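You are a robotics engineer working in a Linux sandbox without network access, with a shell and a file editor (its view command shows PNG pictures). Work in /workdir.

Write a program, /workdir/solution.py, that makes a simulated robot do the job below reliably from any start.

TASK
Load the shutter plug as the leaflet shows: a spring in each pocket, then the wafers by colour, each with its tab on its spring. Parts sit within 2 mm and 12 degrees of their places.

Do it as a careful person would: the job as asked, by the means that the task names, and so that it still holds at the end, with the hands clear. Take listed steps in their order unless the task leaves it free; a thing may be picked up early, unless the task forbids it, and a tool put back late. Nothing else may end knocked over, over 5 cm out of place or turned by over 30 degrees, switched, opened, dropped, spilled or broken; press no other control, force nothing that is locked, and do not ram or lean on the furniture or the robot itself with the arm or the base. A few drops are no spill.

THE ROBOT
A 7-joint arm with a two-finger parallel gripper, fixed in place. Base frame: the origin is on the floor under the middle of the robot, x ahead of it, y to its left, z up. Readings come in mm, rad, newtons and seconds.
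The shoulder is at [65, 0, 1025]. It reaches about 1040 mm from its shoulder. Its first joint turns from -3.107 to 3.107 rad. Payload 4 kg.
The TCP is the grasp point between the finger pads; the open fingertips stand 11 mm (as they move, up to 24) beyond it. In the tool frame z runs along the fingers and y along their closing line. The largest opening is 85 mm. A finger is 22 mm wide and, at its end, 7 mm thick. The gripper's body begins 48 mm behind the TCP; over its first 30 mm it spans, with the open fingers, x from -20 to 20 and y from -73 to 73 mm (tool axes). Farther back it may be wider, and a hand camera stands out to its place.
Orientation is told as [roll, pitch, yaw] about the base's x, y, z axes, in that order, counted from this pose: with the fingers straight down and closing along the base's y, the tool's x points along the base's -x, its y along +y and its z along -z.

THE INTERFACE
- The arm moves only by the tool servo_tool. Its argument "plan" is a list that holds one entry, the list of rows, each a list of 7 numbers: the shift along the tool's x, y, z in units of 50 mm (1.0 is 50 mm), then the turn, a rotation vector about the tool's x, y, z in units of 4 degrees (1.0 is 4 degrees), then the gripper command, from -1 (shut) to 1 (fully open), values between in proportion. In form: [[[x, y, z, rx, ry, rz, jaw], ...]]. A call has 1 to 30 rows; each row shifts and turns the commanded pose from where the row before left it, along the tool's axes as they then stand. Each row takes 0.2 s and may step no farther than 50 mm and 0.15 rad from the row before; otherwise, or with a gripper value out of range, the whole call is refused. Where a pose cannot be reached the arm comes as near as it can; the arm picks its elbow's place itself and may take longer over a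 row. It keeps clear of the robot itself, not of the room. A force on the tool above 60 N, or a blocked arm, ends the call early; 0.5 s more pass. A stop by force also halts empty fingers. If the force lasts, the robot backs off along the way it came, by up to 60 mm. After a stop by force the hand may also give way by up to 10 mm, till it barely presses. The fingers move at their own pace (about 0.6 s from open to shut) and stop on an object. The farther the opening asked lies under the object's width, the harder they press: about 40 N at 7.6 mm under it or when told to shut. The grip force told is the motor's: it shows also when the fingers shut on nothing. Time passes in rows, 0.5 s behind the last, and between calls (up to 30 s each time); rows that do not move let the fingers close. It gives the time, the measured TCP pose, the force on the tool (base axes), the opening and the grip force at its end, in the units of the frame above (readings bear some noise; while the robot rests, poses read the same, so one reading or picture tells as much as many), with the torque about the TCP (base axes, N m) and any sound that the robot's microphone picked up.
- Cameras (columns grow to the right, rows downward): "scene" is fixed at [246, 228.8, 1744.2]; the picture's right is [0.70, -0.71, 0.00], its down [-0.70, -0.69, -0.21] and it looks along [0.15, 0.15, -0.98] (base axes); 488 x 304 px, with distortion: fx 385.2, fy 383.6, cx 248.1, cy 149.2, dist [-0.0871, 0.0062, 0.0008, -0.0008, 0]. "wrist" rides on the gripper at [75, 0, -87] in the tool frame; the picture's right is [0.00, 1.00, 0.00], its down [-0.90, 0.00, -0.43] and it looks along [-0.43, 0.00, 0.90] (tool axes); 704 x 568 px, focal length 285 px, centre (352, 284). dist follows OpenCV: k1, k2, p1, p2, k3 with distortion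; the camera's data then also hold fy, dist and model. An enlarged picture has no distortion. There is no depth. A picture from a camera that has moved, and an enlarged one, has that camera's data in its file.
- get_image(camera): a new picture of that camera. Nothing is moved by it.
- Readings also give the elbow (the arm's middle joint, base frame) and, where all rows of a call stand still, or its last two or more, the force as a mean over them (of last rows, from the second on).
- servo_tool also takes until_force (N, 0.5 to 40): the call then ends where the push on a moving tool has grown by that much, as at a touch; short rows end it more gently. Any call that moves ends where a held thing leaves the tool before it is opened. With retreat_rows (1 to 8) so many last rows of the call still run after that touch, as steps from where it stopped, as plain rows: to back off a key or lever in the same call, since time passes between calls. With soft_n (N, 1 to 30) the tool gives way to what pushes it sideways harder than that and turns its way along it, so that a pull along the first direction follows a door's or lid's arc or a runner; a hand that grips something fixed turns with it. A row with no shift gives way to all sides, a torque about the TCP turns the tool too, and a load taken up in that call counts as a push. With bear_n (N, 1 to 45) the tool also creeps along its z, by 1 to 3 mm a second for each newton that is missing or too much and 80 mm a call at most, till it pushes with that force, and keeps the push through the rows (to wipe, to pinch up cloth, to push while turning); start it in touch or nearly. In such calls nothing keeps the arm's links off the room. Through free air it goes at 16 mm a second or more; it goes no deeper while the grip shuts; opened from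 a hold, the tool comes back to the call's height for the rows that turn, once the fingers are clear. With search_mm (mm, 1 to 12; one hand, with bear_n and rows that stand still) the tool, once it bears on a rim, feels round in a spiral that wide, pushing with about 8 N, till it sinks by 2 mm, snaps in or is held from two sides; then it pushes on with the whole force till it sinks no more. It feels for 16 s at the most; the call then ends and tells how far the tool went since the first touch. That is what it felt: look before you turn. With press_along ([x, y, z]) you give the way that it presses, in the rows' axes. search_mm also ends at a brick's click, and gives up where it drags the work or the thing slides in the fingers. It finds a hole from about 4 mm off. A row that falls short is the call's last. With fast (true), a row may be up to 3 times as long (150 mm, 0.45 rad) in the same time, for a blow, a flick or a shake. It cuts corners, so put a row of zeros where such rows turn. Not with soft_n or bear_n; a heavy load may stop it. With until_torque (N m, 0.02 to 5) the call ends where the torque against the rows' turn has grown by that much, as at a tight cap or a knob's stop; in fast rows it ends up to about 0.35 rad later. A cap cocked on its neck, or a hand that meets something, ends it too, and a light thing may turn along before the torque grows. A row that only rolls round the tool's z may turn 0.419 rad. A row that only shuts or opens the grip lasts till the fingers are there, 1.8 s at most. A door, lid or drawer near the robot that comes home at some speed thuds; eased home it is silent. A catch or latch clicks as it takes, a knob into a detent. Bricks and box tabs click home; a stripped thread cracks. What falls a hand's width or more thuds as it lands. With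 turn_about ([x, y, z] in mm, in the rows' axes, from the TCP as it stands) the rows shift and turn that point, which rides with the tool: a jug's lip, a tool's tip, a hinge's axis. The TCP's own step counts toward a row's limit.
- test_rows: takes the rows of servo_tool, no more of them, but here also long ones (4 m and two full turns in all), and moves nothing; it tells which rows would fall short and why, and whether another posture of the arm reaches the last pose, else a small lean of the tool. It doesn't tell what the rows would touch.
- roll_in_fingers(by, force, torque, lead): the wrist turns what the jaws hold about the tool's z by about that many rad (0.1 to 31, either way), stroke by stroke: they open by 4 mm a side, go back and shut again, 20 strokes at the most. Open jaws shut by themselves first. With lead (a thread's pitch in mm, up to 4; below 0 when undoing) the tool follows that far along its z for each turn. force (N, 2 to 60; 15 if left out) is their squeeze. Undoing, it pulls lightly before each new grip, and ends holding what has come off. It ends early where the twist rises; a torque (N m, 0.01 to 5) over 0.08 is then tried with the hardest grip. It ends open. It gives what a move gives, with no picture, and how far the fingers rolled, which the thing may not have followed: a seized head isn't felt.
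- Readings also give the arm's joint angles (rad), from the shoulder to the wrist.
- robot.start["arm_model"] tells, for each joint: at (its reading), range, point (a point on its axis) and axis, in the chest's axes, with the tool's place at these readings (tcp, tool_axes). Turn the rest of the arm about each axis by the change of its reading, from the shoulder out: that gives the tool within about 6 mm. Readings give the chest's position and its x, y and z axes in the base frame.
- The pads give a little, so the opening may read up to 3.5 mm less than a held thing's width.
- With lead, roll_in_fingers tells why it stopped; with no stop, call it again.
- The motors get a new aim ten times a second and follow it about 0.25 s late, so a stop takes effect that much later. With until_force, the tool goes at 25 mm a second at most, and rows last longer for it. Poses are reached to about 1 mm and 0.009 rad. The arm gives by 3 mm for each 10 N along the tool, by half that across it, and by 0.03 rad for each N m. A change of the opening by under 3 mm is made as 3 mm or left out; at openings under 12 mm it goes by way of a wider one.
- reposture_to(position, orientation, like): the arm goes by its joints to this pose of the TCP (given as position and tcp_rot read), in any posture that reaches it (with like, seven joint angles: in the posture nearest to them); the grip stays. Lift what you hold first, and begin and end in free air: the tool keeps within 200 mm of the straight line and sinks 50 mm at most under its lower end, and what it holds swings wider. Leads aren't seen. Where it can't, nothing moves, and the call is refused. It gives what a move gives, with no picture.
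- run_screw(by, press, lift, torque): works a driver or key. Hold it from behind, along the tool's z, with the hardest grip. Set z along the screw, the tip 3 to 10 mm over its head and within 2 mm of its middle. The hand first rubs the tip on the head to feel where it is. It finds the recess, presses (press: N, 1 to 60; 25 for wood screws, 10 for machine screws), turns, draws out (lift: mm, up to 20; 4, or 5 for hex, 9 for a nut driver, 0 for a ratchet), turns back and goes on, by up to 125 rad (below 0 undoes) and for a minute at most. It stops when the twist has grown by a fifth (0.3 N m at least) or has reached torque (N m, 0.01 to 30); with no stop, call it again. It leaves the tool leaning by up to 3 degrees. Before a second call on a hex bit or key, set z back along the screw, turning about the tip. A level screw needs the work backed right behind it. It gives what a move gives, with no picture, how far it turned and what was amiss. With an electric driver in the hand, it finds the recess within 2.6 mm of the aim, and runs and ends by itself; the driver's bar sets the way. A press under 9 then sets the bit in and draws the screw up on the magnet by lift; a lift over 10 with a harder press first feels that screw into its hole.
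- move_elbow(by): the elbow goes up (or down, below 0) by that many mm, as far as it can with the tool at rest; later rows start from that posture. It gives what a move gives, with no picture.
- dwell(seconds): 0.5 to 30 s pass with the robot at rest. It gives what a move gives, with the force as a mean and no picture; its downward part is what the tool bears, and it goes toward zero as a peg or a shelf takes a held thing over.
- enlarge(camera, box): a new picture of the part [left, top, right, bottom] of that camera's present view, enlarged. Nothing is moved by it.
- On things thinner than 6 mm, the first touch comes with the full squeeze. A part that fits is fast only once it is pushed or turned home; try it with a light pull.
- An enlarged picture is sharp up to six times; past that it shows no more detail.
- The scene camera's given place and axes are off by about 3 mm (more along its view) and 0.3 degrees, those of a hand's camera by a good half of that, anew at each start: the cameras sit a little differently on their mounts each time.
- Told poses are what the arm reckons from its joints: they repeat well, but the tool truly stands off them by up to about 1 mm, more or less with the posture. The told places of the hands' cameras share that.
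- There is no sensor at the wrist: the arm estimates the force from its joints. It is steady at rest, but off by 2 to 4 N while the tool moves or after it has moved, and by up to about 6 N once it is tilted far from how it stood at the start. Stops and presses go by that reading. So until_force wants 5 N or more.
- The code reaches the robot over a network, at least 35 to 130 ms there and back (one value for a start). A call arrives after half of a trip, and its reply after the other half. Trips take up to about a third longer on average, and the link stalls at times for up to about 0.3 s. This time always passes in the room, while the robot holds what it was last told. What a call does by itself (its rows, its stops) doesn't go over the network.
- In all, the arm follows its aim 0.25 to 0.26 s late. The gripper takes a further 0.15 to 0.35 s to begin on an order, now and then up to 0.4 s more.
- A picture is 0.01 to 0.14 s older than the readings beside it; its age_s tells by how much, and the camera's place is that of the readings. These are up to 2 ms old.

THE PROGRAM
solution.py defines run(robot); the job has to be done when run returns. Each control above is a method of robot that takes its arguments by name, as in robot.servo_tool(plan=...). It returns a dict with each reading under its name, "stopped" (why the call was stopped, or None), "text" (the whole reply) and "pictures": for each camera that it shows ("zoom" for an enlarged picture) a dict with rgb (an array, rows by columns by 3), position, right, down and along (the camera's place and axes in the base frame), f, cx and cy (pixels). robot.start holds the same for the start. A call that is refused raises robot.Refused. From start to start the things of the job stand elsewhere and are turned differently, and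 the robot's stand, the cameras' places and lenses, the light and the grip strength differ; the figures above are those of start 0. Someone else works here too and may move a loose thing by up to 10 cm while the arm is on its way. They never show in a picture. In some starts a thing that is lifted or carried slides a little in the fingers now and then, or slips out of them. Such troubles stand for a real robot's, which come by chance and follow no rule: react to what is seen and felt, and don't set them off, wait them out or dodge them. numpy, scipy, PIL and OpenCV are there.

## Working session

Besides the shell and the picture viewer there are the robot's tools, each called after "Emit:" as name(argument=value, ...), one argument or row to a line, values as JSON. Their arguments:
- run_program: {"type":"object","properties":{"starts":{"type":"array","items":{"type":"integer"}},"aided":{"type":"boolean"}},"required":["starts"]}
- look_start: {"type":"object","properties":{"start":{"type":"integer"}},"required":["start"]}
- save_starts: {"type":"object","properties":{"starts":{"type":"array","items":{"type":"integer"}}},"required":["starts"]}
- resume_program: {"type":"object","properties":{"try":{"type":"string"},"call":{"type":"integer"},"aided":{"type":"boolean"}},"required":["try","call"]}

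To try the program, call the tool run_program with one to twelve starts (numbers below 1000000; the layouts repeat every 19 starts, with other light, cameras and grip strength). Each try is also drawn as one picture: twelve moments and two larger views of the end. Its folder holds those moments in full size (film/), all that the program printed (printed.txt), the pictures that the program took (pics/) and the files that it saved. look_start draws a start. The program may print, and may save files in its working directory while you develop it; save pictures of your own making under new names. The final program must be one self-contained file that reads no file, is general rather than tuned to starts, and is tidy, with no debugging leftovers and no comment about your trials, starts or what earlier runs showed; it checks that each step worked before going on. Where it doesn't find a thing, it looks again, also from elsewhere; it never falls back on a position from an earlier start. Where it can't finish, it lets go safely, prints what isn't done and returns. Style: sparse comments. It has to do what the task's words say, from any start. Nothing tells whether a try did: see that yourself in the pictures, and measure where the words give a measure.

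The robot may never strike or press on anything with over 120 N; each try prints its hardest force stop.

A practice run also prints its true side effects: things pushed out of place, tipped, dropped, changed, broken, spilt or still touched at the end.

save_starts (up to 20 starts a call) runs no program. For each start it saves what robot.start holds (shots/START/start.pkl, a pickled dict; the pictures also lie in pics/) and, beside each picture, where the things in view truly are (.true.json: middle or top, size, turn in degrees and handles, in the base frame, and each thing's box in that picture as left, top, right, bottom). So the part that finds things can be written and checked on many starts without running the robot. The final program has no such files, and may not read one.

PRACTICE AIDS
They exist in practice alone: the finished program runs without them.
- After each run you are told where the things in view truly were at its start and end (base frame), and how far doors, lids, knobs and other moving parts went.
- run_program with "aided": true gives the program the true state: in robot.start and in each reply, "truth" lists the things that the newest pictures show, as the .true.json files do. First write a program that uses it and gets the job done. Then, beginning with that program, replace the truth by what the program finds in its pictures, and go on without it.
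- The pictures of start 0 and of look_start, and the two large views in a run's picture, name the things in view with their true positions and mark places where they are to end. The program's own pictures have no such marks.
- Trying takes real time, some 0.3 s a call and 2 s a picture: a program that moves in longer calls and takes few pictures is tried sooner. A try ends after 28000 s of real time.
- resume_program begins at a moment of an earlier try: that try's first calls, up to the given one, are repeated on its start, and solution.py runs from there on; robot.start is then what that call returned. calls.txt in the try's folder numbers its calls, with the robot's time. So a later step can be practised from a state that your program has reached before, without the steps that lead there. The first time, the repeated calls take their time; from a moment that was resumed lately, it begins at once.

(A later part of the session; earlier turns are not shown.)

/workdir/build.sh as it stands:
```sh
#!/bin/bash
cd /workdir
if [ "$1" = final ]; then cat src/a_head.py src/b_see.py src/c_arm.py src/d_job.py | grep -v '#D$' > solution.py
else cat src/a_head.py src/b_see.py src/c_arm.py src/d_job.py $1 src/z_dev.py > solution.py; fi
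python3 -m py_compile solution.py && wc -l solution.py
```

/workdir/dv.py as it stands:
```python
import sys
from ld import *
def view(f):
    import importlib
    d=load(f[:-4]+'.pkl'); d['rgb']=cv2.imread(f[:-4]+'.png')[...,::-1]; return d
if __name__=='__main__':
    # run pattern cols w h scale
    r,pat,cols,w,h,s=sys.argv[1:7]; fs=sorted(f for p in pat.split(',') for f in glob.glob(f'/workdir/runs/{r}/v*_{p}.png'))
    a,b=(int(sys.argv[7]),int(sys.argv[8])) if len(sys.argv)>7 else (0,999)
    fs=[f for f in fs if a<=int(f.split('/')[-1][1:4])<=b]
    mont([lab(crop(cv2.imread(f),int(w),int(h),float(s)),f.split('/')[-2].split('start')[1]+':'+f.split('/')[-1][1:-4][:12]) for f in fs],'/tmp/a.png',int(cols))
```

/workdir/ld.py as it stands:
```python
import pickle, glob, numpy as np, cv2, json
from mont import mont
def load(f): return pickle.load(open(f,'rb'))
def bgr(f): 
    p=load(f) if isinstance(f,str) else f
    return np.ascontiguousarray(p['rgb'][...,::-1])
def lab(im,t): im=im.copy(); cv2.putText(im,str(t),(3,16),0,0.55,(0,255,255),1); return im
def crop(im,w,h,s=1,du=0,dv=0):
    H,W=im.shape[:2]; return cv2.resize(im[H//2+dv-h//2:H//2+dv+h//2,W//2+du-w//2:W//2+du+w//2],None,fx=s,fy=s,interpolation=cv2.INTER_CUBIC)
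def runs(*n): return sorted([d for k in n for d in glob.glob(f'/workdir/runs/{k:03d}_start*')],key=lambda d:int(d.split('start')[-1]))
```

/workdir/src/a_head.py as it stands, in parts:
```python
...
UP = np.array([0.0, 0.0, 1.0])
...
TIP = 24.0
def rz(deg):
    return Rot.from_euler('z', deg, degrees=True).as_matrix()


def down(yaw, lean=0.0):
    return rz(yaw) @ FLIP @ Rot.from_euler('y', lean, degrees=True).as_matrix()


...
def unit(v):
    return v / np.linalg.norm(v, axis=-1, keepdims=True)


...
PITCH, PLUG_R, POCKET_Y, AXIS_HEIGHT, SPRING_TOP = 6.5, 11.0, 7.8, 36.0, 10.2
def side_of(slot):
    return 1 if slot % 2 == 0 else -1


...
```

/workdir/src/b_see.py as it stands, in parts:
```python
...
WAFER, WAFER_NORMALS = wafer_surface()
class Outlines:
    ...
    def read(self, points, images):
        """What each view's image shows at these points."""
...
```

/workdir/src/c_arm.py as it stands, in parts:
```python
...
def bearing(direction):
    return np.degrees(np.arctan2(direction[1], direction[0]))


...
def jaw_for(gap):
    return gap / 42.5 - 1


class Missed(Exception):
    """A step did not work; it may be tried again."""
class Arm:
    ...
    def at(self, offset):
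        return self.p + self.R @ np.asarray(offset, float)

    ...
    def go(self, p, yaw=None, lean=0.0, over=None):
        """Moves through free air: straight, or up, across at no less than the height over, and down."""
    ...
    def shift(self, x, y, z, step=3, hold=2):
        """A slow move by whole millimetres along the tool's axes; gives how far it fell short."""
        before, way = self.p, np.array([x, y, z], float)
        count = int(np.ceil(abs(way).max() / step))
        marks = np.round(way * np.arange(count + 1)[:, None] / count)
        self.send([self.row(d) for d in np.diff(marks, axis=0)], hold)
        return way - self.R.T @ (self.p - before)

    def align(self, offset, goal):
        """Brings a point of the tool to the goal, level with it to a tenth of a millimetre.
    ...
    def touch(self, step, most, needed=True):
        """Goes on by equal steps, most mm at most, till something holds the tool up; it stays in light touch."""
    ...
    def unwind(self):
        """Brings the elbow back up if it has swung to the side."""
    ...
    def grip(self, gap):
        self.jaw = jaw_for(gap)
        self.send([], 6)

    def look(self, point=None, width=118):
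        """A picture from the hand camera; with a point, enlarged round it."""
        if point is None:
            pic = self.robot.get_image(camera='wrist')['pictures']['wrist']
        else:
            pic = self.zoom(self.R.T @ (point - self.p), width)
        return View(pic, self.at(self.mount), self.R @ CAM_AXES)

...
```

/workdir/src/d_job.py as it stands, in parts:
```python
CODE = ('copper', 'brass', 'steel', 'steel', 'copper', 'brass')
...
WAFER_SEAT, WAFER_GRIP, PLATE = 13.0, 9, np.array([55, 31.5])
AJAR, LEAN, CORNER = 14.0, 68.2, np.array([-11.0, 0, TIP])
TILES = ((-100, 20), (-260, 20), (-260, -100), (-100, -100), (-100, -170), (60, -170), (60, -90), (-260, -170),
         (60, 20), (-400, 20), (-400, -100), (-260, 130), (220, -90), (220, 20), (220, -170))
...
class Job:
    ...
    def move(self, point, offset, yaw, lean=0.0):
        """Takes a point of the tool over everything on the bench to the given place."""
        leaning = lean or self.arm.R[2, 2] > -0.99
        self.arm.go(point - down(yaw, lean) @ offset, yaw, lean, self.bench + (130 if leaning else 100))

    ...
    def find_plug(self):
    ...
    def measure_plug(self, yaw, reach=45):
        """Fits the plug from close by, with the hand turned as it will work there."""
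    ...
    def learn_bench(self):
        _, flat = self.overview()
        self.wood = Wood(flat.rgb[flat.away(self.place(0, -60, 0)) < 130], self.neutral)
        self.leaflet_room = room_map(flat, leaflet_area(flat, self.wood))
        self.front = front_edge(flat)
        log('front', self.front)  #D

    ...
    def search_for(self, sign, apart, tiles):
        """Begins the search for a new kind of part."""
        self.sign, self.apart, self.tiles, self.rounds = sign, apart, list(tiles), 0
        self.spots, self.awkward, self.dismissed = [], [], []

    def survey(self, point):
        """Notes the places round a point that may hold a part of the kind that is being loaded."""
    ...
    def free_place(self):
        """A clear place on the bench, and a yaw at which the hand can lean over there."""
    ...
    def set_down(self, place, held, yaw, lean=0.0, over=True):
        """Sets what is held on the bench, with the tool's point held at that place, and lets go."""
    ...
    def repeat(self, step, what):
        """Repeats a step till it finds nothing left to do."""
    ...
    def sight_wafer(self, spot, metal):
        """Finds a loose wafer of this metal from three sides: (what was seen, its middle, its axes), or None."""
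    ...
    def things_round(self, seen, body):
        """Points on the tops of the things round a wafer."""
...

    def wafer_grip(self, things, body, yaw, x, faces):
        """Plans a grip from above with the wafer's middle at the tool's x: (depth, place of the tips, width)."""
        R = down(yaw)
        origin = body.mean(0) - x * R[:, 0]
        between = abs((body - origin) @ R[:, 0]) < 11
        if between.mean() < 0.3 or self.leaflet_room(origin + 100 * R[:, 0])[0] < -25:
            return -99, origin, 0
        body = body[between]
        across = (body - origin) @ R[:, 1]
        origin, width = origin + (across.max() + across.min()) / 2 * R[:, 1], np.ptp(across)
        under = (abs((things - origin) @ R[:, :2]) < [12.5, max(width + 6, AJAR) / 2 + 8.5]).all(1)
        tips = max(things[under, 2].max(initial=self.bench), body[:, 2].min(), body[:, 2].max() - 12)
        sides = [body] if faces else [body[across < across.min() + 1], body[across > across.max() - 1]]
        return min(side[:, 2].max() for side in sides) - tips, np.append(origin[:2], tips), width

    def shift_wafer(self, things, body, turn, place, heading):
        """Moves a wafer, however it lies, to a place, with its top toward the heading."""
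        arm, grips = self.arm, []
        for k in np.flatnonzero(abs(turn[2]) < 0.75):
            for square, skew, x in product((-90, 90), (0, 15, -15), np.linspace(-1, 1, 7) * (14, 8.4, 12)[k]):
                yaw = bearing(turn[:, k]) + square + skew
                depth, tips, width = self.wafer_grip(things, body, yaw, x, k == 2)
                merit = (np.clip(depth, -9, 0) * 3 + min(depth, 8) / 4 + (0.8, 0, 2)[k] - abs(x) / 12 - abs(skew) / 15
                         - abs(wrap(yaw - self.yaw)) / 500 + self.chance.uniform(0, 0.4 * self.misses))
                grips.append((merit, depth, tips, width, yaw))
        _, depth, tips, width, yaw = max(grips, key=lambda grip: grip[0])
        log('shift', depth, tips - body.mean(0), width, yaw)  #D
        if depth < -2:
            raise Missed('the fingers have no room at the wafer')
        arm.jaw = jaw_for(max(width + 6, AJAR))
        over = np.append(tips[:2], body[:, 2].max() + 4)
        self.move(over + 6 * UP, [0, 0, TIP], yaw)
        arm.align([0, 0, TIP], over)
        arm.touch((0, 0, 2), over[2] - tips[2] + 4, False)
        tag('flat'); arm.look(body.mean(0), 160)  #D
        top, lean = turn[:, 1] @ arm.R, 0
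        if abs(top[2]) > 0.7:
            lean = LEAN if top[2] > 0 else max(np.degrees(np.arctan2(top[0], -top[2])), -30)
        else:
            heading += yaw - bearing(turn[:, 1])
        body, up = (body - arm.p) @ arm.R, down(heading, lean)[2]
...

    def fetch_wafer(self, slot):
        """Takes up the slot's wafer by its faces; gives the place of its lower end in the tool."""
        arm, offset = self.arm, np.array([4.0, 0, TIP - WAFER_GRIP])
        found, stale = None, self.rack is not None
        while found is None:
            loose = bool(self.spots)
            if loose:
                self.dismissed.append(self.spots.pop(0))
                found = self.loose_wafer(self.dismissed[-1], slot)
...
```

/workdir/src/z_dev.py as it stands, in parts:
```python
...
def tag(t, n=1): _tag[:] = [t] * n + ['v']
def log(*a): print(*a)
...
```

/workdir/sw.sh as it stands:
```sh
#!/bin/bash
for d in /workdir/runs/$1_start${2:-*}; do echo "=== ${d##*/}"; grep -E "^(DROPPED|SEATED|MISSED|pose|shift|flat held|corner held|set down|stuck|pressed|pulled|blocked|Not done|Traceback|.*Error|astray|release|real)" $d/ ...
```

View /tmp/a.png

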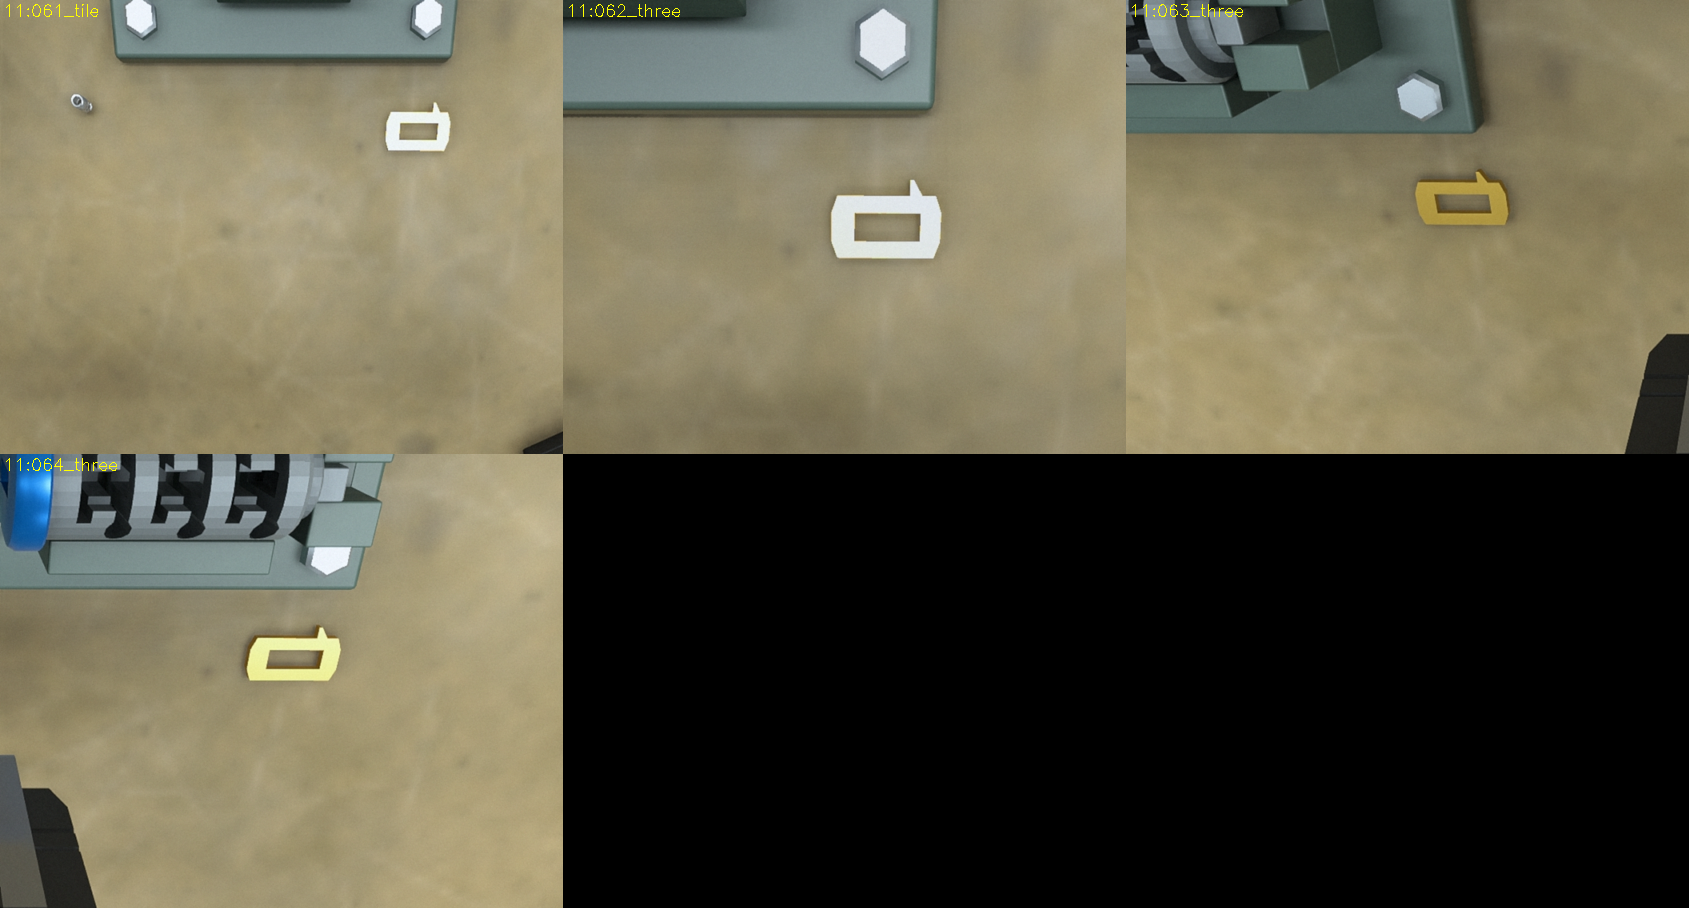

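```bash
cd /workdir; rm -rf src_033; cp -r src src_033; python3 - <<'E'
s=open('src/d_job.py').read()
a=s.index('    def wafer_grip('); b=s.index('    def fetch_wafer(')
new='''    def wafer_grip(self, things, body, yaw, x, faces):
        """Plans a grip from above with the wafer's middle at the tool's x: (depth, place of the tips, width)."""
        R = down(yaw)
        origin = body.mean(0) - x * R[:, 0]
        between = abs((body - origin) @ R[:, 0]) < 11
        if between.mean() < 0.3 or self.leaflet_room(origin + 100 * R[:, 0])[0] < -25:
            return -99, origin, 0
        body = body[between]
        across = (body - origin) @ R[:, 1]
        origin, width = origin + (across.max() + across.min()) / 2 * R[:, 1], np.ptp(across)
        along, out = (abs((things - origin) @ R[:, :2]) - [11, max(width + 6, AJAR) / 2]).T
        # Above its tip a finger grows thicker.
        clear = things[:, 2] - np.where(out < 8.5, 0, 1.8 * out - 12)
        tips = max(clear[along < 1.5].max(initial=self.bench), body[:, 2].min(), body[:, 2].max() - 12)
        sides = [body] if faces else [body[across < across.min() + 1], body[across > across.max() - 1]]
        return min(side[:, 2].max() for side in sides) - tips, np.append(origin[:2], tips), width

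    def best_wafer_grip(self, things, body, turn):
        """(depth, place of the tips, width, yaw, whether by the faces) of the best grip on a loose wafer."""
        grips = []
        for axis, square, skew, x in product((0, 2), (-90, 90), (0, 15, -15), (-12, -8, -4, 0, 4, 8, 12)):
            if abs(turn[2, axis]) < 0.75:
                yaw = bearing(turn[:, axis]) + square + skew
                depth, tips, width = self.wafer_grip(things, body, yaw, x, axis == 2)
                merit = (3 * np.clip(depth, -9, 0) + min(depth, 8) / 4 + axis / 2 + turn[:, 1] @ down(yaw)[:, 0] / 2
                         - abs(x + 4) / 12 - abs(skew) / 15 + self.chance.uniform(0, 0.2 * self.misses))
                grips.append((merit, depth, tips, width, yaw, axis == 2))
        return max(grips, key=lambda grip: grip[0])[1:]

    def drag_wafer(self, things, body):
        """Draws a wafer away from what keeps the fingers from it, with the shut fingertips pressed on it."""
        arm, top = self.arm, np.append(body.mean(0)[:2], body[:, 2].max())
        walls = (things[things[:, 2] > top[2] - 1] - top) * [1, 1, 0]
        if not len(walls):
            raise Missed('the fingers have no room at the wafer')
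        away = -unit((walls / (walls ** 2).sum(1, keepdims=True) ** 2).sum(0))
        side = 1 if self.leaflet_room(top - 100 * away)[0] > -25 else -1
        arm.jaw = -1.0
        self.move(top + 30 * UP, [8 * side, 0, TIP], bearing(side * away))
        for _ in range(5):
            arm.touch((0, 0, 2), arm.at([0, 0, TIP])[2] - top[2] + 6)
            if arm.at([0, 0, TIP])[2] < top[2] + 2:
                break
            arm.shift(-2 * side, 0, -3)
        tag('drag'); arm.look(top, 160)  #D
        log('drag', away @ rz(self.yaw), arm.at([0, 0, TIP]) - top)  #D
        arm.shift(0, 0, 1)
        arm.shift(-20 * side, 0, 0, 2)
        tag('drag'); arm.look(top, 160)  #D
        arm.shift(0, 0, -15, 5)
        return top + 12 * away

    def prop_wafer(self, foot, lean):
        """Leans a wafer that was taken up flat against the end of the cradle's plate, where it offers a deep grip."""
        arm, yaw = self.arm, self.yaw + 180
        place = self.place(-PLATE[0] - 2, 3, -AXIS_HEIGHT)
        start = place + 7 * UP + 9 * rz(yaw)[:, 0]
        self.move(start + 25 * UP, foot, yaw, lean)
        arm.go(start - arm.R @ foot)
        tag('prop'); arm.look(place, 160)  #D
        arm.touch((0, 0, 2), 20)
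        arm.touch((-2, 0, 0), 14)
        log('propped', (arm.at(foot) - place) @ rz(self.yaw), arm.gap)  #D
        tag('prop'); arm.look(place, 160)  #D
        arm.grip(arm.gap + 8)
        tag('prop'); arm.look(place, 160)  #D
        arm.shift(0, 0, -25, 5)
        return place

    def shift_wafer(self, things, body, turn, place, heading):
        """Brings a loose wafer one step nearer to standing free; gives its new place."""
        arm = self.arm
        depth, tips, width, yaw, faces = self.best_wafer_grip(things, body, turn)
        log('shift', depth, tips - body.mean(0), width, yaw, faces)  #D
        if depth < -1:
            return self.drag_wafer(things, body)
        arm.jaw = jaw_for(max(width + 6, AJAR))
        over = np.append(tips[:2], body[:, 2].max() + 4)
        self.move(over + 6 * UP, [0, 0, TIP], yaw)
        arm.align([0, 0, TIP], over)
        arm.touch((0, 0, 2), over[2] - tips[2] + 4, False)
        tag('flat'); arm.look(body.mean(0), 160)  #D
        top, body = turn[:, 1] @ arm.R, (body - arm.p) @ arm.R
        tilt = np.degrees(np.arctan2(top[0], -top[2]))
        prop = not faces and 65 < tilt < 120 and body[:, 0].min() < -10
        if prop:
            lean = min(tilt - 27, LEAN)
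        elif -35 < tilt < (110 if faces else 65) or abs(tilt) > 135:
            lean = min(tilt % 360, LEAN) if tilt < -35 else min(tilt, LEAN)
        else:
            lean = 0
        up = down(heading, lean)[2]
        lowest = min((body @ up).min(), CORNER @ up, CORNER * [-1, 1, 1] @ up)
        foot = (body.mean(0) + up * (lowest - body.mean(0) @ up)) * [1, 0, 1]
        self.held = np.array([body[:, 0].mean(), 0, max(body[:, 2].max(), TIP)])
        arm.grip(max(width - 5, 0))
        log('flat held', arm.gap, arm.at([0, 0, TIP]) - tips, 'tilt', tilt, lean, prop)  #D
        if not max(width - 5, 0) + 1.2 < arm.gap < width + 2 or arm.shift(0, 0, -8)[2] < -5:
            arm.grip(arm.gap + 10)
            raise Missed('the fingers do not hold the wafer')
        if prop:
            return self.prop_wafer(foot, lean)
        self.set_down(place, foot, heading, lean)
        return place

    def loose_wafer(self, spot, slot):
        """(top, direction of the tab) once the slot's wafer at this spot stands ready to be taken, or None."""
        free = None
        for _ in range(10):
            self.arm.unwind()
            found = self.sight_wafer(spot, CODE[slot])
            if found is None:
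                if free:
                    self.survey(spot)
                return None
            seen, middle, turn = found
            body = WAFER @ turn.T + middle
            things = self.things_round(seen, body)
            self.spots = []
            if turn[2, 1] > 0.985:
                if self.wafer_grip(things, body, bearing(-side_of(slot) * turn[:, 0]), 4, True)[0] > WAFER_GRIP:
                    return middle + 11 * turn[:, 1], turn[:, 0]
            free = free or self.free_place()
            spot = self.shift_wafer(things, body, turn, *free)
        raise Missed('the wafer does not stand up')

'''
s=s[:a]+new+s[b:]
open('src/d_job.py','w').write(s)
E
cat > src/x_prop.py <<'E'

def work(self):
    a = self.arm
    self.find_plug(); self.learn_bench(); self.measure_plug(self.yaw - 90)
    self.search_for(patches, 16, TILES)
    n = [0]
    def step():
        held = self.fetch_wafer(1 if n[0] == 0 else 1)
        log('GOT', n[0], a.reply['t'])
        if n[0] >= 5 or a.reply['t'] > 1300: return False
        n[0] += 1
        place, heading = self.free_place()
        if n[0] % 2 == 0: place = self.place(-12 if n[0] % 4 else 20, -43, -AXIS_HEIGHT)
        self.set_down(place, held, self.yaw - 90)
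        a.go(a.p + (place[2] + 16 - a.at([0, 0, TIP])[2]) * UP); a.shift(0, 14 if n[0] % 3 else -14, 0, 3); a.shift(0, 0, -20, 5)
        log('KNOCKED', n[0], a.reply['t'])
        self.spots, self.dismissed = [], []
        self.survey(place)
        self.spots.sort(key=lambda spot: np.linalg.norm((spot - place)[:2]))
        self.racked_wafer = lambda metal: None
        return True
    self.repeat(step, 'wafers')
Job.work = work
E
./build.sh src/x_prop.py; sed -i 's/(DROPPED|SEATED|/(DROPPED|GOT|KNOCKED|drag|propped|SEATED|/' sw.sh
```

```text
1577 solution.py
```

Emit:
run_program(
  starts=[14,5,11,9],
)

```text
start 14: the program ran to its end; ended at 3206 s after 2004 calls; force stops 0; side effects: none; picture: runs/034_start14/film.png
truly, at the start (base frame, mm): brass wafer middle [379.0, 256.0, 763.0], turned -29.0 degrees; spring holder middle [319.0, 456.0, 750.0], turned -45.0 degrees; shutter plug middle [460.0, 354.0, 776.0], turned -45.0 degrees; wafer holder middle [440.0, 221.0, 749.0], turned -29.0 degrees
truly, at the end (base frame, mm): copper wafer middle [502.0, 188.0, 763.0], turned -29.0 degrees; brass wafer middle [404.0, 242.0, 763.0], turned -29.0 degrees; steel wafer middle [453.0, 215.0, 763.0], turned -29.0 degrees; steel wafer middle [428.0, 229.0, 763.0], turned -29.0 degrees; copper wafer middle [477.0, 202.0, 763.0], turned -29.0 degrees; brass wafer middle [391.0, 413.0, 741.0], turned -1.0 degrees; shutter plug middle [460.0, 354.0, 776.0], turned -45.0 degrees; wafer holder middle [440.0, 221.0, 749.0], turned -29.0 degrees; spring holder middle [257.0, 517.0, 750.0], turned -41.0 degrees; leaflet middle [584.0, 556.0, 873.0], turned -43.0 degrees

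start 5: the program ran to its end; ended at 1006 s after 619 calls; force stops 0; side effects: lp wafer5 is still touched; picture: runs/034_start5/film.png
truly, at the start (base frame, mm): wafer spring middle [367.0, 575.0, 746.0], turned -89.0 degrees; copper wafer middle [696.0, 278.0, 763.0], turned -23.0 degrees; brass wafer middle [593.0, 322.0, 763.0], turned -23.0 degrees; wafer spring middle [478.0, 631.0, 746.0], turned 155.0 degrees; steel wafer middle [645.0, 300.0, 763.0], turned -23.0 degrees; steel wafer middle [619.0, 311.0, 763.0], turned -23.0 degrees; copper wafer middle [671.0, 289.0, 763.0], turned -23.0 degrees; brass wafer middle [568.0, 333.0, 763.0], turned -23.0 degrees; wafer holder middle [632.0, 305.0, 749.0], turned -23.0 degrees; shutter plug middle [566.0, 460.0, 776.0], turned -45.0 degrees; spring holder middle [424.0, 559.0, 750.0], turned -45.0 degrees
truly, at the end (base frame, mm): copper wafer middle [696.0, 278.0, 763.0], turned -23.0 degrees; brass wafer middle [593.0, 322.0, 763.0], turned -23.0 degrees; steel wafer middle [645.0, 300.0, 763.0], turned -23.0 degrees; steel wafer middle [619.0, 311.0, 763.0], turned -23.0 degrees; copper wafer middle [671.0, 289.0, 763.0], turned -23.0 degrees; brass wafer middle [513.0, 484.0, 929.0], turned 135.0 degrees; shutter plug middle [566.0, 460.0, 776.0], turned -45.0 degrees; spring holder middle [424.0, 559.0, 750.0], turned -45.0 degrees; wafer holder middle [631.0, 305.0, 749.0], turned -23.0 degrees; leaflet middle [748.0, 660.0, 873.0], turned -43.0 degrees

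start 11: the program ran to its end; ended at 3211 s after 1980 calls; force stops 0; side effects: lp spring holder was pushed out of place; picture: runs/034_start11/film.png
truly, at the start (base frame, mm): copper wafer middle [522.0, 134.0, 763.0], turned -18.0 degrees; spring holder middle [283.0, 488.0, 750.0], turned -45.0 degrees
truly, at the end (base frame, mm): steel wafer middle [468.0, 151.0, 763.0], turned -18.0 degrees; steel wafer middle [442.0, 160.0, 763.0], turned -18.0 degrees; wafer spring middle [345.0, 406.0, 746.0], turned -172.0 degrees; copper wafer middle [495.0, 143.0, 763.0], turned -18.0 degrees; wafer spring middle [399.0, 459.0, 742.0], turned 146.0 degrees; brass wafer middle [367.0, 332.0, 741.0], turned 179.0 degrees; shutter plug middle [424.0, 389.0, 776.0], turned -45.0 degrees; wafer holder middle [455.0, 154.0, 749.0], turned -18.0 degrees; spring holder middle [221.0, 553.0, 750.0], turned -39.0 degrees; leaflet middle [565.0, 588.0, 873.0], turned -53.0 degrees

start 9: the program ran to its end; ended at 936 s after 594 calls; force stops 0; side effects: lp wafer5 on the floor; picture: runs/034_start9/film.png
truly, at the start (base frame, mm): copper wafer middle [524.0, 286.0, 763.0], turned -39.0 degrees; brass wafer middle [437.0, 356.0, 763.0], turned -39.0 degrees
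truly, at the end (base frame, mm): wafer spring middle [365.0, 634.0, 746.0], turned 122.0 degrees; brass wafer middle [439.0, 440.0, 741.0], turned -174.0 degrees; wafer spring middle [293.0, 503.0, 746.0], turned -50.0 degrees; wafer spring middle [319.0, 537.0, 746.0], turned -118.0 degrees; steel wafer middle [481.0, 321.0, 763.0], turned -39.0 degrees; wafer spring middle [418.0, 598.0, 746.0], turned -83.0 degrees; wafer spring middle [426.0, 527.0, 746.0], turned -25.0 degrees; shutter plug middle [495.0, 460.0, 776.0], turned -45.0 degrees; spring holder middle [354.0, 559.0, 750.0], turned -45.0 degrees; wafer holder middle [491.0, 311.0, 749.0], turned -39.0 degrees; leaflet middle [571.0, 711.0, 873.0], turned -45.0 degrees
```

```bash
cd /workdir; ./sw.sh 034 5 150; ./sw.sh 034 9 150
```

```text
=== 034_start5
GOT 0 39.2
set down [0.16 0.39 0.01]
KNOCKED 1 65.2
pose [  11.8  -109.44    1.22] [-0.06 -0.03  1.  ] 0.96 807 brass
shift 1.64 [ 2.1  -3.55 -1.19] 14.18 -225.30 False
flat held 14.0 [-0.39  0.03  0.2 ] tilt 91.63 64.63 True
astray [500.3 496.8 845.6] [508.05 521.77 795.98] [1.25, 1.60, 1.05, 0.04, 0.00, 1.92, -1.82] [0.1, 2.7, -0.5]
MISSED the arm did not get there [500.3 496.8 845.6] 14.0 [1.25, 1.60, 1.05, 0.04, 0.00, 1.92, -1.82]
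set down [ 0.45 -0.3  -0.46]
pose [  -0.   -107.69    1.46] [-0.07 -0.05  1.  ] 0.96 891 brass
shift 1.70 [ 2.17 -3.5  -1.43] 14.17 -224.33 False
flat held 14.0 [0.57 0.37 0.  ] tilt 92.83 65.83 True
astray [498.2 494.8 848. ] [508.2  521.68 795.63] [1.26, 1.61, 1.13, 0.04, -0.04, 1.94, -1.81] [0.1, 1.8, -0.4]
MISSED the arm did not get there [498.2 494.8 848. ] 14.0 [1.26, 1.61, 1.13, 0.04, -0.04, 1.94, -1.81]
set down [ 0.92 -0.08 -0.35]
pose [   0.44 -107.15    1.32] [-0.07 -0.02  1.  ] 0.97 854 brass
shift 1.65 [ 2.21 -3.48 -1.29] 14.17 -223.61 False
flat held 14.0 [ 0.63  0.26 -0.4 ] tilt 91.24 64.24 True
astray [499.9 496.6 845.8] [508.59 521.29 796.  ] [1.25, 1.60, 1.11, 0.03, -0.05, 1.93, -1.82] [-0.2, 1.4, -1.0]
MISSED the arm did not get there [499.9 496.6 845.8] 14.0 [1.25, 1.60, 1.11, 0.03, -0.05, 1.93, -1.82]
set down [ 0.56 -0.4  -0.1 ]
pose [   0.52 -107.65    1.16] [-0.06 -0.02  1.  ] 0.96 811 brass
shift 1.63 [ 2.14 -3.52 -1.14] 14.18 -224.58 False
flat held 14.0 [0.2  0.64 0.1 ] tilt 91.06 64.06 True
astray [499.5 497.5 846.8] [508.11 521.71 795.97] [1.26, 1.60, 1.15, 0.03, -0.09, 1.93, -1.82] [-0.6, 1.7, -0.2]
MISSED the arm did not get there [499.5 497.5 846.8] 14.0 [1.26, 1.60, 1.15, 0.03, -0.09, 1.93, -1.82]
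set down [ 0.02 -0.51 -0.35]
pose [   0.11 -108.03    1.36] [-0.05 -0.01  1.  ] 0.97 862 brass
shift 1.95 [-0.7  -0.72 -1.34] 14.18 -224.10 False
flat held 14.0 [ 0.23  0.08 -0.3 ] tilt 90.47 63.47 True
astray [499.2 498.6 842.9] [507.43 522.43 793.3 ] [1.25, 1.60, 0.94, 0.03, 0.09, 1.92, -1.83] [-0.3, 1.3, -0.4]
MISSED the arm did not get there [499.2 498.6 842.9] 14.0 [1.25, 1.60, 0.94, 0.03, 0.09, 1.92, -1.83]
set down [-0.53  0.03  0.6 ]
pose [  -0.13 -107.94    1.41] [-0.08 -0.02  1.  ] 0.96 899 brass
shift 1.63 [-0.69 -0.72 -1.37] 14.15 -224.09 False
flat held 14.0 [ 0.87  0.41 -0.1 ] tilt 91.41 64.41 True
astray [498.2 496.6 844.7] [507.29 522.5  793.06] [1.26, 1.60, 1.01, 0.04, 0.05, 1.93, -1.82] [-0.1, 1.3, -1.4]
MISSED the arm did not get there [498.2 496.6 844.7] 14.0 [1.26, 1.60, 1.01, 0.04, 0.05, 1.93, -1.82]
set down [ 0.26  0.8  -0.07]
pose [  -0.3  -107.28    1.49] [-0.09 -0.02  1.  ] 0.96 875 brass
shift 1.69 [ 5.03 -6.3  -1.45] 14.14 -224.25 False
flat held 14.0 [ 0.3  0.1 -0.1] tilt 91.03 64.03 True
astray [501.1 496.2 845.9] [509.8  520.   799.66] [1.25, 1.60, 0.99, 0.04, 0.05, 1.92, -1.82] [0.1, 2.1, -0.2]
MISSED the arm did not get there [501.1 496.2 845.9] 14.0 [1.25, 1.60, 0.99, 0.04, 0.05, 1.92, -1.82]
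set down [ 1.02  0.31 -0.12]
pose [   0.11 -107.07    1.55] [-0.07 -0.03  1.  ] 0.96 875 brass
shift 1.90 [-0.7  -0.71 -1.52] 14.17 -224.48 False
flat held 14.0 [ 0.61  0.34 -0.1 ] tilt 91.51 64.51 True
astray [498.6 496.  846.4] [507.28 522.52 793.04] [1.26, 1.60, 0.98, 0.05, 0.08, 1.92, -1.82] [0.1, 2.0, -0.5]
MISSED the arm did not get there [498.6 496.  846.4] 14.0 [1.26, 1.60, 0.98, 0.05, 0.08, 1.92, -1.82]
set down [-0.25  0.64  0.01]
pose [  -0.56 -107.49    1.42] [-0.08 -0.02  1.  ] 0.96 860 brass
shift 1.70 [ 7.89 -9.1  -1.38] 14.16 -224.33 False
flat held 14.0 [-0.15 -0.25  0.1 ] tilt 91.07 64.07 True
astray [502.6 496.2 845.7] [510.78 519.02 803.61] [1.25, 1.60, 1.01, 0.04, 0.04, 1.92, -1.82] [0.9, 2.3, -0.9]
MISSED the arm did not get there [502.6 496.2 845.7] 14.0 [1.25, 1.60, 1.01, 0.04, 0.04, 1.92, -1.82]
set down [ 0.54 -0.01 -0.43]
pose [  -0.  -107.5    1.4] [-0.07 -0.02  1.  ] 0.97 828 brass
shift 1.78 [-3.56  2.08 -1.37] 14.17 -224.39 False
flat held 14.0 [ 0.3   0.06 -0.1 ] tilt 91.09 0 False
set down [-0.2   0.38 -0.11]
pose [ -60.37 -137.74    1.14] [-0.07 -0.    1.  ] 0.96 985 brass
shift 1.61 [ 2.16 -3.51 -1.11] 14.16 -224.19 False
flat held 14.0 [0.75 0.64 0.  ] tilt 90.04 63.04 True
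astray [500.5 498.7 844.4] [508.51 521.35 796.79] [1.25, 1.6, 1.01, 0.04, 0.02, 1.92, -1.82] [-1.1, 2.7, -0.4]
MISSED the arm did not get there [500.5 498.7 844.4] 14.0 [1.25, 1.6, 1.01, 0.04, 0.02, 1.92, -1.82]
set down [ 0.35 -0.19 -0.19]
pose [   0.4  -107.55    1.38] [-0.08 -0.01  1.  ] 0.97 886 brass
shift 1.72 [ 2.16 -3.51 -1.35] 14.15 -224.34 False
flat held 14.0 [ 0.03 -1.   -0.2 ] tilt 90.80 63.80 True
astray [500.4 496.8 845.1] [508.76 521.1  796.68] [1.25, 1.60, 1.1, 0.04, -0.04, 1.92, -1.82] [-0.1, 3.0, -0.8]
MISSED the arm did not get there [500.4 496.8 845.1] 14.0 [1.25, 1.60, 1.1, 0.04, -0.04, 1.92, -1.82]
set down [0.25 0.01 0.01]
pose [  -0.16 -107.74    1.1 ] [-0.04 -0.02  1.  ] 0.97 816 brass
shift 1.66 [-0.7  -0.72 -1.08] 14.18 -224.02 False
flat held 14.0 [ 0.22  0.32 -0.2 ] tilt 91.16 64.16 True
astray [497.8 497.3 843.8] [507.08 522.76 793.17] [1.26, 1.61, 1.16, 0.03, -0.10, 1.93, -1.82] [-0.1, 3.1, -0.4]
MISSED the arm did not get there [497.8 497.3 843.8] 14.0 [1.26, 1.61, 1.16, 0.03, -0.10, 1.93, -1.82]
set down [-0.16  0.52 -0.24]
pose [  -0.97 -107.55    1.25] [-0.07 -0.02  1.  ] 0.97 858 brass
shift 1.62 [-0.7  -0.72 -1.22] 14.17 -224.08 False
flat held 13.5 [-0.28 -0.29 -0.2 ] tilt 91.38 64.38 True
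astray [497.8 496.2 846.3] [507.11 522.68 793.11] [1.25, 1.60, 1.00, 0.04, 0.06, 1.93, -1.82] [0.6, 2.0, -1.1]
MISSED the arm did not get there [497.8 496.2 846.3] 14.0 [1.25, 1.60, 1.00, 0.04, 0.06, 1.93, -1.82]
set down [ 0.71 -0.12 -0.07]
pose [  -0.09 -107.41    1.08] [-0.04 -0.02  1.  ] 0.97 796 brass
shift 1.64 [ 2.13 -3.53 -1.06] 14.19 -224.75 False
flat held 14.0 [ 0.64 -0.02  0.  ] tilt 91.05 64.05 True
astray [499.6 497.  845.2] [508.38 521.45 796.92] [1.25, 1.60, 1.06, 0.03, -0.00, 1.93, -1.82] [-0.8, 2.8, -1.1]
MISSED the arm did not get there [499.6 497.  845.2] 14.0 [1.25, 1.60, 1.06, 0.03, -0.00, 1.93, -1.82]
Not done: not all wafers are in
real time 628.35
=== 034_start9
GOT 0 38.4
set down [-0.15  0.4   0.11]
KNOCKED 1 64.5
pose [ -28.16 -124.41    1.45] [-0.08  0.01  1.  ] 0.96 861 brass
shift 1.93 [ 2.16 -3.52 -1.42] 14.16 -224.33 False
flat held 14.0 [ 0.68 -0.09  0.48] tilt 89.09 62.09 True
astray [436.2 515.8 822.4] [437.65 521.88 796.91] [1.34, 1.62, 1.23, 0.04, -0.24, 1.99, -1.89] [-0.6, -2.2, -1.5]
MISSED the arm did not get there [436.2 515.8 822.4] 14.0 [1.34, 1.62, 1.23, 0.04, -0.24, 1.99, -1.89]
set down [-0.12  0.89 -0.28]
pose [ -40.93 -167.41    1.48] [-0.08  0.02  1.  ] 0.95 854 brass
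shift 1.97 [ 2.18 -3.5  -1.45] 14.17 -223.98 False
flat held 14.0 [0.55 0.41 0.18] tilt 88.96 61.96 True
MISSED stopped in row 8: the held thing left the tool; the commanded pose is now the measured one [386.8 428.7 871.3] 8.8 [1.51, 0.89, 0.68, 1.32,
pose [ -31.16 -137.13    1.16] [ 0.08 -0.03 -1.  ] 0.96 684 brass
shift 1.91 [ 2.74 -3.09 -1.19] 14.17 117.39 False
flat held 14.0 [0.49 0.09 0.28] tilt 91.45 64.45 True
astray [434.6 513.  832.3] [437.28 522.29 796.03] [1.34, 1.62, 0.84, 0.04, 0.18, 1.99, -1.89] [-1.3, -4.3, -1.5]
MISSED the arm did not get there [434.6 513.  832.3] 14.0 [1.34, 1.62, 0.84, 0.04, 0.18, 1.99, -1.89]
MISSED stopped in row 17: the held thing left the tool; the commanded pose is now the measured one [350.2 365.7 789.9] 8.8 [1.26, 0.75, 0.57, 1.78
pose [ -45.08 -182.14    1.38] [ 0.06 -0.03 -1.  ] 0.96 725 brass
shift 2.23 [ 3.69 -1.85 -1.4 ] 14.19 139.16 False
flat held 14.0 [-0.2   0.43  0.18] tilt 91.86 64.86 True
astray [434.7 512.6 830.4] [437.15 522.39 795.04] [1.34, 1.63, 1.06, 0.04, -0.02, 2.00, -1.89] [-0.7, -2.9, -1.8]
MISSED the arm did not get there [434.7 512.6 830.4] 14.0 [1.34, 1.63, 1.06, 0.04, -0.02, 2.00, -1.89]
set down [ 0.34 -0.21 -0.16]
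pose [ -39.59 -170.82    1.16] [ 0.09 -0.02 -1.  ] 0.95 774 brass
shift 1.85 [ 3.47 -2.23 -1.19] 14.16 133.13 False
flat held 14.0 [0.79 0.55 0.08] tilt 91.33 64.33 True
astray [434.9 513.1 831. ] [437.37 522.16 795.91] [1.34, 1.62, 0.88, 0.04, 0.14, 2.00, -1.90] [-0.5, -4.4, 0.5]
MISSED the arm did not get there [434.9 513.1 831. ] 14.0 [1.34, 1.62, 0.88, 0.04, 0.14, 2.00, -1.90]
MISSED stopped in row 9: the held thing left the tool; the commanded pose is now the measured one [393.9 395.8 899. ] 8.8 [1.19, 0.66, 0.55, 1.48,
pose [-46.22  25.04  10.37] [-0.12 -0.94 -0.3 ] 0.71 562 steel
pose [-149.84   45.47   11.14] [-0.01  1.    0.02] 0.32 75 brass
pose [-114.78  -24.27   21.99] [-0.04  1.    0.06] 0.34 99 steel
pose [-293.1   -50.91   11.07] [-0.06  1.    0.01] 0.35 55 brass
pose [-213.55   32.48   11.34] [-0.06  1.    0.  ] 0.34 63 brass
pose [-170.97 -109.65   12.04] [-0.03  1.   -0.02] 0.33 93 brass
pose [-176.03  -41.52   11.79] [ 0.04 -1.    0.05] 0.34 149 steel
pose [  60.17 -112.01   23.16] [0.3  0.95 0.02] 0.92 393 brass
pose [ 143.55 -102.22   23.33] [0.35 0.94 0.01] 0.91 431 copper
pose [  60.04 -110.03   25.33] [-0.96  0.29  0.  ] 0.87 66 brass
shift 12.0 [ 0.   -0.   -3.66] 2.05 51.17 True
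flat held 2.0 [ 0.37 -0.46 -2.17] tilt 72.97 68.2 False
set down [-0.04 -0.53 -0.32]
pose [ -36.87 -169.79    7.18] [-0.98  0.17  0.06] 0.99 597 brass
shift 12.0 [-5.58  5.73 -4.53] 2.72 -45.87 True
flat held 2.0 [ 0.05 -0.44 -2.32] tilt 80.20 68.2 False
set down [ 0.31 -0.69 -0.92]
pose [ -41.82 -169.06   10.51] [ 0.01  1.   -0.03] 0.99 490 brass
astray [334.6 382.9 839.7] [347.8  367.39 794.9 ] [0.35, 1.62, -2.00, 1.69, -1.57, -2.01, 3.05] [0.8, -0.6, -1.7]
MISSED the arm did not get there [334.6 382.9 839.7] 14.8 [0.35, 1.62, -2.00, 1.69, -1.57, -2.01, 3.05]
pose [ -41.64 -169.97   10.65] [ 0.01  1.   -0.03] 0.99 483 brass
GOT 1 627.6
set down [ 0.71  0.06 -0.37]
KNOCKED 2 652.0
pose [-24.1  -42.52   1.47] [-0.09 -0.04 -1.  ] 0.96 807 brass
shift -6.38 [-10.04   6.62   6.57] 14.66 -29.61 False
drag [ 0.01 -1.    0.  ] [-5.51 -5.5  -1.47]
pose [-24.66 -56.25   1.41] [-0.08 -0.01 -1.  ] 0.97 941 brass
shift 1.75 [-6.63  4.54 -1.38] 14.66 -28.84 False
flat held 10.0 [0.84 0.85 2.08] tilt 90.72 63.72 True
MISSED the fingers do not hold the wafer [431.4 442.9 766.7] 19.6 [0.64, 0.98, -0.44, 1.32, 0.45, 0.93, 1.45]
pose [-24.59 -54.75   1.93] [-0.09  0.02 -1.  ] 0.97 772 brass
shift 1.99 [-6.54  4.68 -1.56] 14.64 -30.16 False
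flat held 6.0 [1.06 0.53 1.84] tilt 89.19 62.19 True
MISSED the fingers do not hold the wafer [432.7 443.8 766.7] 15.9 [0.65, 0.97, -0.41, 1.32, 0.43, 0.93, 1.44]
pose [-24.4  -54.59   1.58] [-0.07 -0.02 -1.  ] 0.97 750 brass
shift 1.89 [-6.6   4.59 -1.55] 14.67 -29.25 False
flat held 4.4 [0.07 0.05 1.78] tilt 91.45 64.45 True
MISSED the fingers do not hold the wafer [431.9 443.1 766.3] 14.0 [0.66, 0.97, -0.39, 1.32, 0.40, 0.92, 1.48]
pose [-24.62 -53.72   1.26] [-0.07  0.03 -1.  ] 0.97 766 brass
shift 1.86 [-6.57  4.63 -1.23] 14.65 -29.80 False
flat held 9.6 [0.38 0.44 1.98] tilt 88.04 61.04 True
MISSED the fingers do not hold the wafer [432.8 444.2 766.5] 19.6 [0.67, 0.97, -0.37, 1.32, 0.39, 0.92, 1.48]
pose [-24.66 -53.21   1.62] [-0.07 -0.01 -1.  ] 0.96 787 brass
shift 1.99 [-10.2    6.36  -1.51] 14.67 -28.27 False
flat held 6.0 [1.1  0.37 1.9 ] tilt 90.56 63.56 True
MISSED the fingers do not hold the wafer [430.2 446.2 766.6] 15.9 [0.7, 0.96, -0.34, 1.31, 0.35, 0.91, 1.52]
pose [-24.77 -52.39   1.61] [-0.1  -0.   -0.99] 0.96 749 brass
shift 1.08 [-6.64  4.53 -0.85] 14.63 -28.80 False
flat held 10.0 [-0.06  0.12  1.36] tilt 90.48 63.48 True
MISSED the fingers do not hold the wafer [432.9 444.8 765.3] 19.6 [0.71, 0.96, -0.31, 1.31, 0.33, 0.91, 1.53]
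Not done: not all wafers are in
real time 593.93
```

```bash
cd /workdir; ./sw.sh 034 14 150 | head -90; python3 dv.py '034_start[59]' prop 6 704 568 0.42 0 70
```

```text
=== 034_start14
GOT 0 41.4
set down [ 0.57  0.2  -0.11]
KNOCKED 1 67.7
pose [ -71.82 -110.24    1.37] [-0.08 -0.02 -1.  ] 0.96 870 brass
shift 1.67 [-3.5   2.18 -1.34] 14.16 -45.90 False
flat held 13.9 [-0.14  0.14  0.2 ] tilt 91.05 64.05 True
propped [-3.11  0.95  4.82] 13.6
pose [-67.42   3.01   1.38] [ 0.05  0.   -1.  ] 0.97 736 brass
shift 2.04 [-2.15  3.52 -1.3 ] 14.18 135.58 False
flat held 13.9 [-0.93  0.59 -0.11] tilt 89.94 0 False
set down [ 0.95 -0.4   0.09]
pose [ -58.92 -171.88    1.39] [ 0.06 -0.04 -1.  ] 0.96 1018 brass
shift 2.32 [ 3.48 -2.21 -1.4 ] 14.20 133.43 False
flat held 13.9 [0.05 0.32 0.3 ] tilt 92.42 65.42 True
MISSED stopped in row 4: the held thing left the tool; the commanded pose is now the measured one [299.7 271.6 870.2] 6.8 [0.25, 0.51, -0.81, 2.03,
pose [ -51.93 -171.67    1.66] [-0.08 -0.02 -1.  ] 0.96 741 brass
shift 1.97 [-3.55  2.1  -1.63] 14.15 -44.61 False
flat held 13.9 [-0.35  0.58  0.3 ] tilt 90.77 63.77 True
propped [-3.11  0.45  3.62] 13.6
pose [-64.12   2.47   4.71] [ 0.04  0.41 -0.91] 0.97 1187 brass
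shift 8.02 [-2.2   3.46 -4.8 ] 14.21 135.45 False
flat held 13.9 [-0.33 -0.05  0.2 ] tilt 65.90 0 False
set down [-0.35 -0.15 -0.25]
pose [ -58.93 -112.31    1.36] [ 0.09 -0.02 -1.  ] 0.97 1070 brass
shift 2.00 [ 3.52 -2.15 -1.39] 14.15 134.42 False
flat held 13.9 [ 0.11 -0.09  0.3 ] tilt 91.06 64.06 True
propped [-3.44  0.73  3.5 ] 13.9
pose [-64.06   2.47   4.67] [ 0.05  0.4  -0.91] 0.97 1168 brass
shift 8.02 [-2.24  3.43 -4.76] 14.21 135.93 False
flat held 13.9 [0.11 0.25 0.3 ] tilt 66.39 0 False
set down [-0.06  0.2  -0.28]
pose [ -59.37 -112.1     1.52] [ 0.08 -0.05 -1.  ] 0.96 1073 brass
shift 2.42 [ 3.44 -2.27 -1.54] 14.19 132.37 False
flat held 13.9 [0.41 0.13 0.2 ] tilt 93.07 66.07 True
propped [-9.71  0.69  6.5 ] 13.9
pose [-66.37   2.93   2.12] [ 0.05  0.07 -1.  ] 0.95 829 brass
shift 3.23 [-2.19  3.49 -2.  ] 14.18 136.01 False
flat held 13.9 [ 0.12 -0.06 -0.15] tilt 85.89 0 False
set down [ 0.07 -0.17  0.3 ]
pose [ -59.3  -112.24    1.32] [ 0.09 -0.01 -1.  ] 0.97 1065 brass
shift 1.92 [ 3.49 -2.2  -1.35] 14.15 133.63 False
flat held 13.9 [-0.29  0.12  0.2 ] tilt 90.17 63.17 True
propped [-1.96  0.03  3.57] 13.6
pose [-63.21   1.59   5.27] [ 0.05  0.46 -0.89] 0.96 1252 brass
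shift 6.43 [-6.    5.3  -5.37] 11.66 136.36 False
flat held 13.9 [ 0.94 -0.75  0.1 ] tilt 62.51 62.51 False
MISSED the fingers do not hold the wafer [410.6 404.3 763.9] 23.6 [1.12, 0.89, 0.47, 1.53, -0.51, 0.83, -1.21]
pose [-64.09   0.83   4.94] [ 0.07  0.42 -0.91] 0.96 919 brass
shift 6.12 [-5.79  5.53 -5.03] 11.71 134.22 False
flat held 11.2 [-0.74 -0.36  0.1 ] tilt 65.20 0 False
set down [ 0.4   0.26 -0.5 ]
pose [ -58.75 -125.14    1.81] [ 0.05 -0.03 -1.  ] 0.96 1123 brass
shift 2.40 [ 3.58 -2.04 -1.52] 14.19 136.11 False
flat held 13.9 [ 0.11 -0.22 -0.01] tilt 91.29 64.29 True
propped [-3.38  0.29  5.51] 13.9
pose [-64.42   2.08   4.88] [ 0.02  0.43 -0.9 ] 0.97 1234 brass
shift 8.17 [-2.19  3.48 -4.96] 14.21 135.69 False
flat held 13.9 [-0.42 -0.24  0.1 ] tilt 64.54 64.54 False
set down [0.15 0.52 0.14]
pose [ -48.07 -126.7     1.54] [ 0.07 -0.04 -1.  ] 0.96 607 brass
shift 2.52 [-5.65  5.68 -1.48] 11.40 132.01 False
flat held 11.2 [-0.03  0.26  0.22] tilt 92.45 0 False
set down [-0.15  0.22 -0.06]
pose [ -60.18 -125.6     1.15] [ 0.04 -0.04 -1.  ] 0.97 1016 brass
shift 2.19 [ 3.54 -2.11 -1.15] 14.20 135.00 False
flat held 13.9 [-0.12  0.48  0.3 ] tilt 92.41 65.41 True
propped [-9.29  0.82  6.98] 13.9
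pose [-64.55   2.93   4.75] [ 0.04  0.38 -0.92] 0.97 1168 brass
shift 7.96 [-2.22  3.45 -4.83] 14.21 135.67 False
flat held 13.9 [0.04 0.32 0.2 ] tilt 67.66 0 False
set down [0.58 0.01 0.05]
pose [ -58.69 -127.16    1.56] [ 0.06 -0.04 -1.  ] 0.97 1068 brass
shift 2.46 [ 3.5  -2.19 -1.57] 14.19 133.78 False
flat held 13.9 [0.34 0.61 0.1 ] tilt 92.29 65.29 True
propped [-9.21  0.55  6.91] 13.9
pose [-66.45   2.4    1.9 ] [ 0.06  0.06 -1.  ] 0.96 806 brass
shift 3.00 [-2.28  3.44 -1.93] 14.18 137.43 False
flat held 13.9 [0.6  0.44 0.3 ] tilt 86.54 0 False
set down [0.37 0.2  0.28]
pose [ -60.49 -126.64    1.57] [ 0.04 -0.02 -1.  ] 0.97 1057 brass
shift 2.35 [ 3.52 -2.16 -1.45] 14.19 134.30 False
flat held 13.9 [ 0.16 -0.83  0.06] tilt 91.44 64.44 True
propped [-6.53  0.53  5.25] 13.9
pose [-60.89   2.36   5.47] [ 0.02  0.5  -0.87] 0.96 1265 brass
shift 8.15 [-5.89  5.43 -5.56] 11.51 134.79 False
flat held 11.2 [0.55 0.34 0.1 ] tilt 59.96 59.96 False
set down [ 0.23 -0.39  0.07]
MISSED the wafer does not stand up [297.9 336.4 773.1] 21.7 [1.95, 1.31, 0.86, 1.54, 0.00, 1.14, -2.12]
pose [ -48.97 -126.45    1.51] [ 0.1  -0.05 -0.99] 0.96 775 brassTraceback (most recent call last):
  File "/workdir/dv.py", line 11, in <module>
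    mont([lab(crop(cv2.imread(f),int(w),int(h),float(s)),f.split('/')[-2].split('start')[1]+':'+f.split('/')[-1][1:-4][:12]) for f in fs],'/tmp/a.png',int(cols))
    ~~~~^^^^^^^^^^^^^^^^^^^^^^^^^^^^^^^^^^^^^^^^^^^^^^^^^^^^^^^^^^^^^^^^^^^^^^^^^^^^^^^^^^^^^^^^^^^^^^^^^^^^^^^^^^^^^^^^^^^^^^^^^^^^^^^^^^^^^^^^^^^^^^^^^^^^^^^^^
  File "/workdir/mont.py", line 6, in mont
    h=max(i.shape[0] for i in ims); w=max(i.shape[1] for i in ims)
ValueError: max() iterable argument is empty
```

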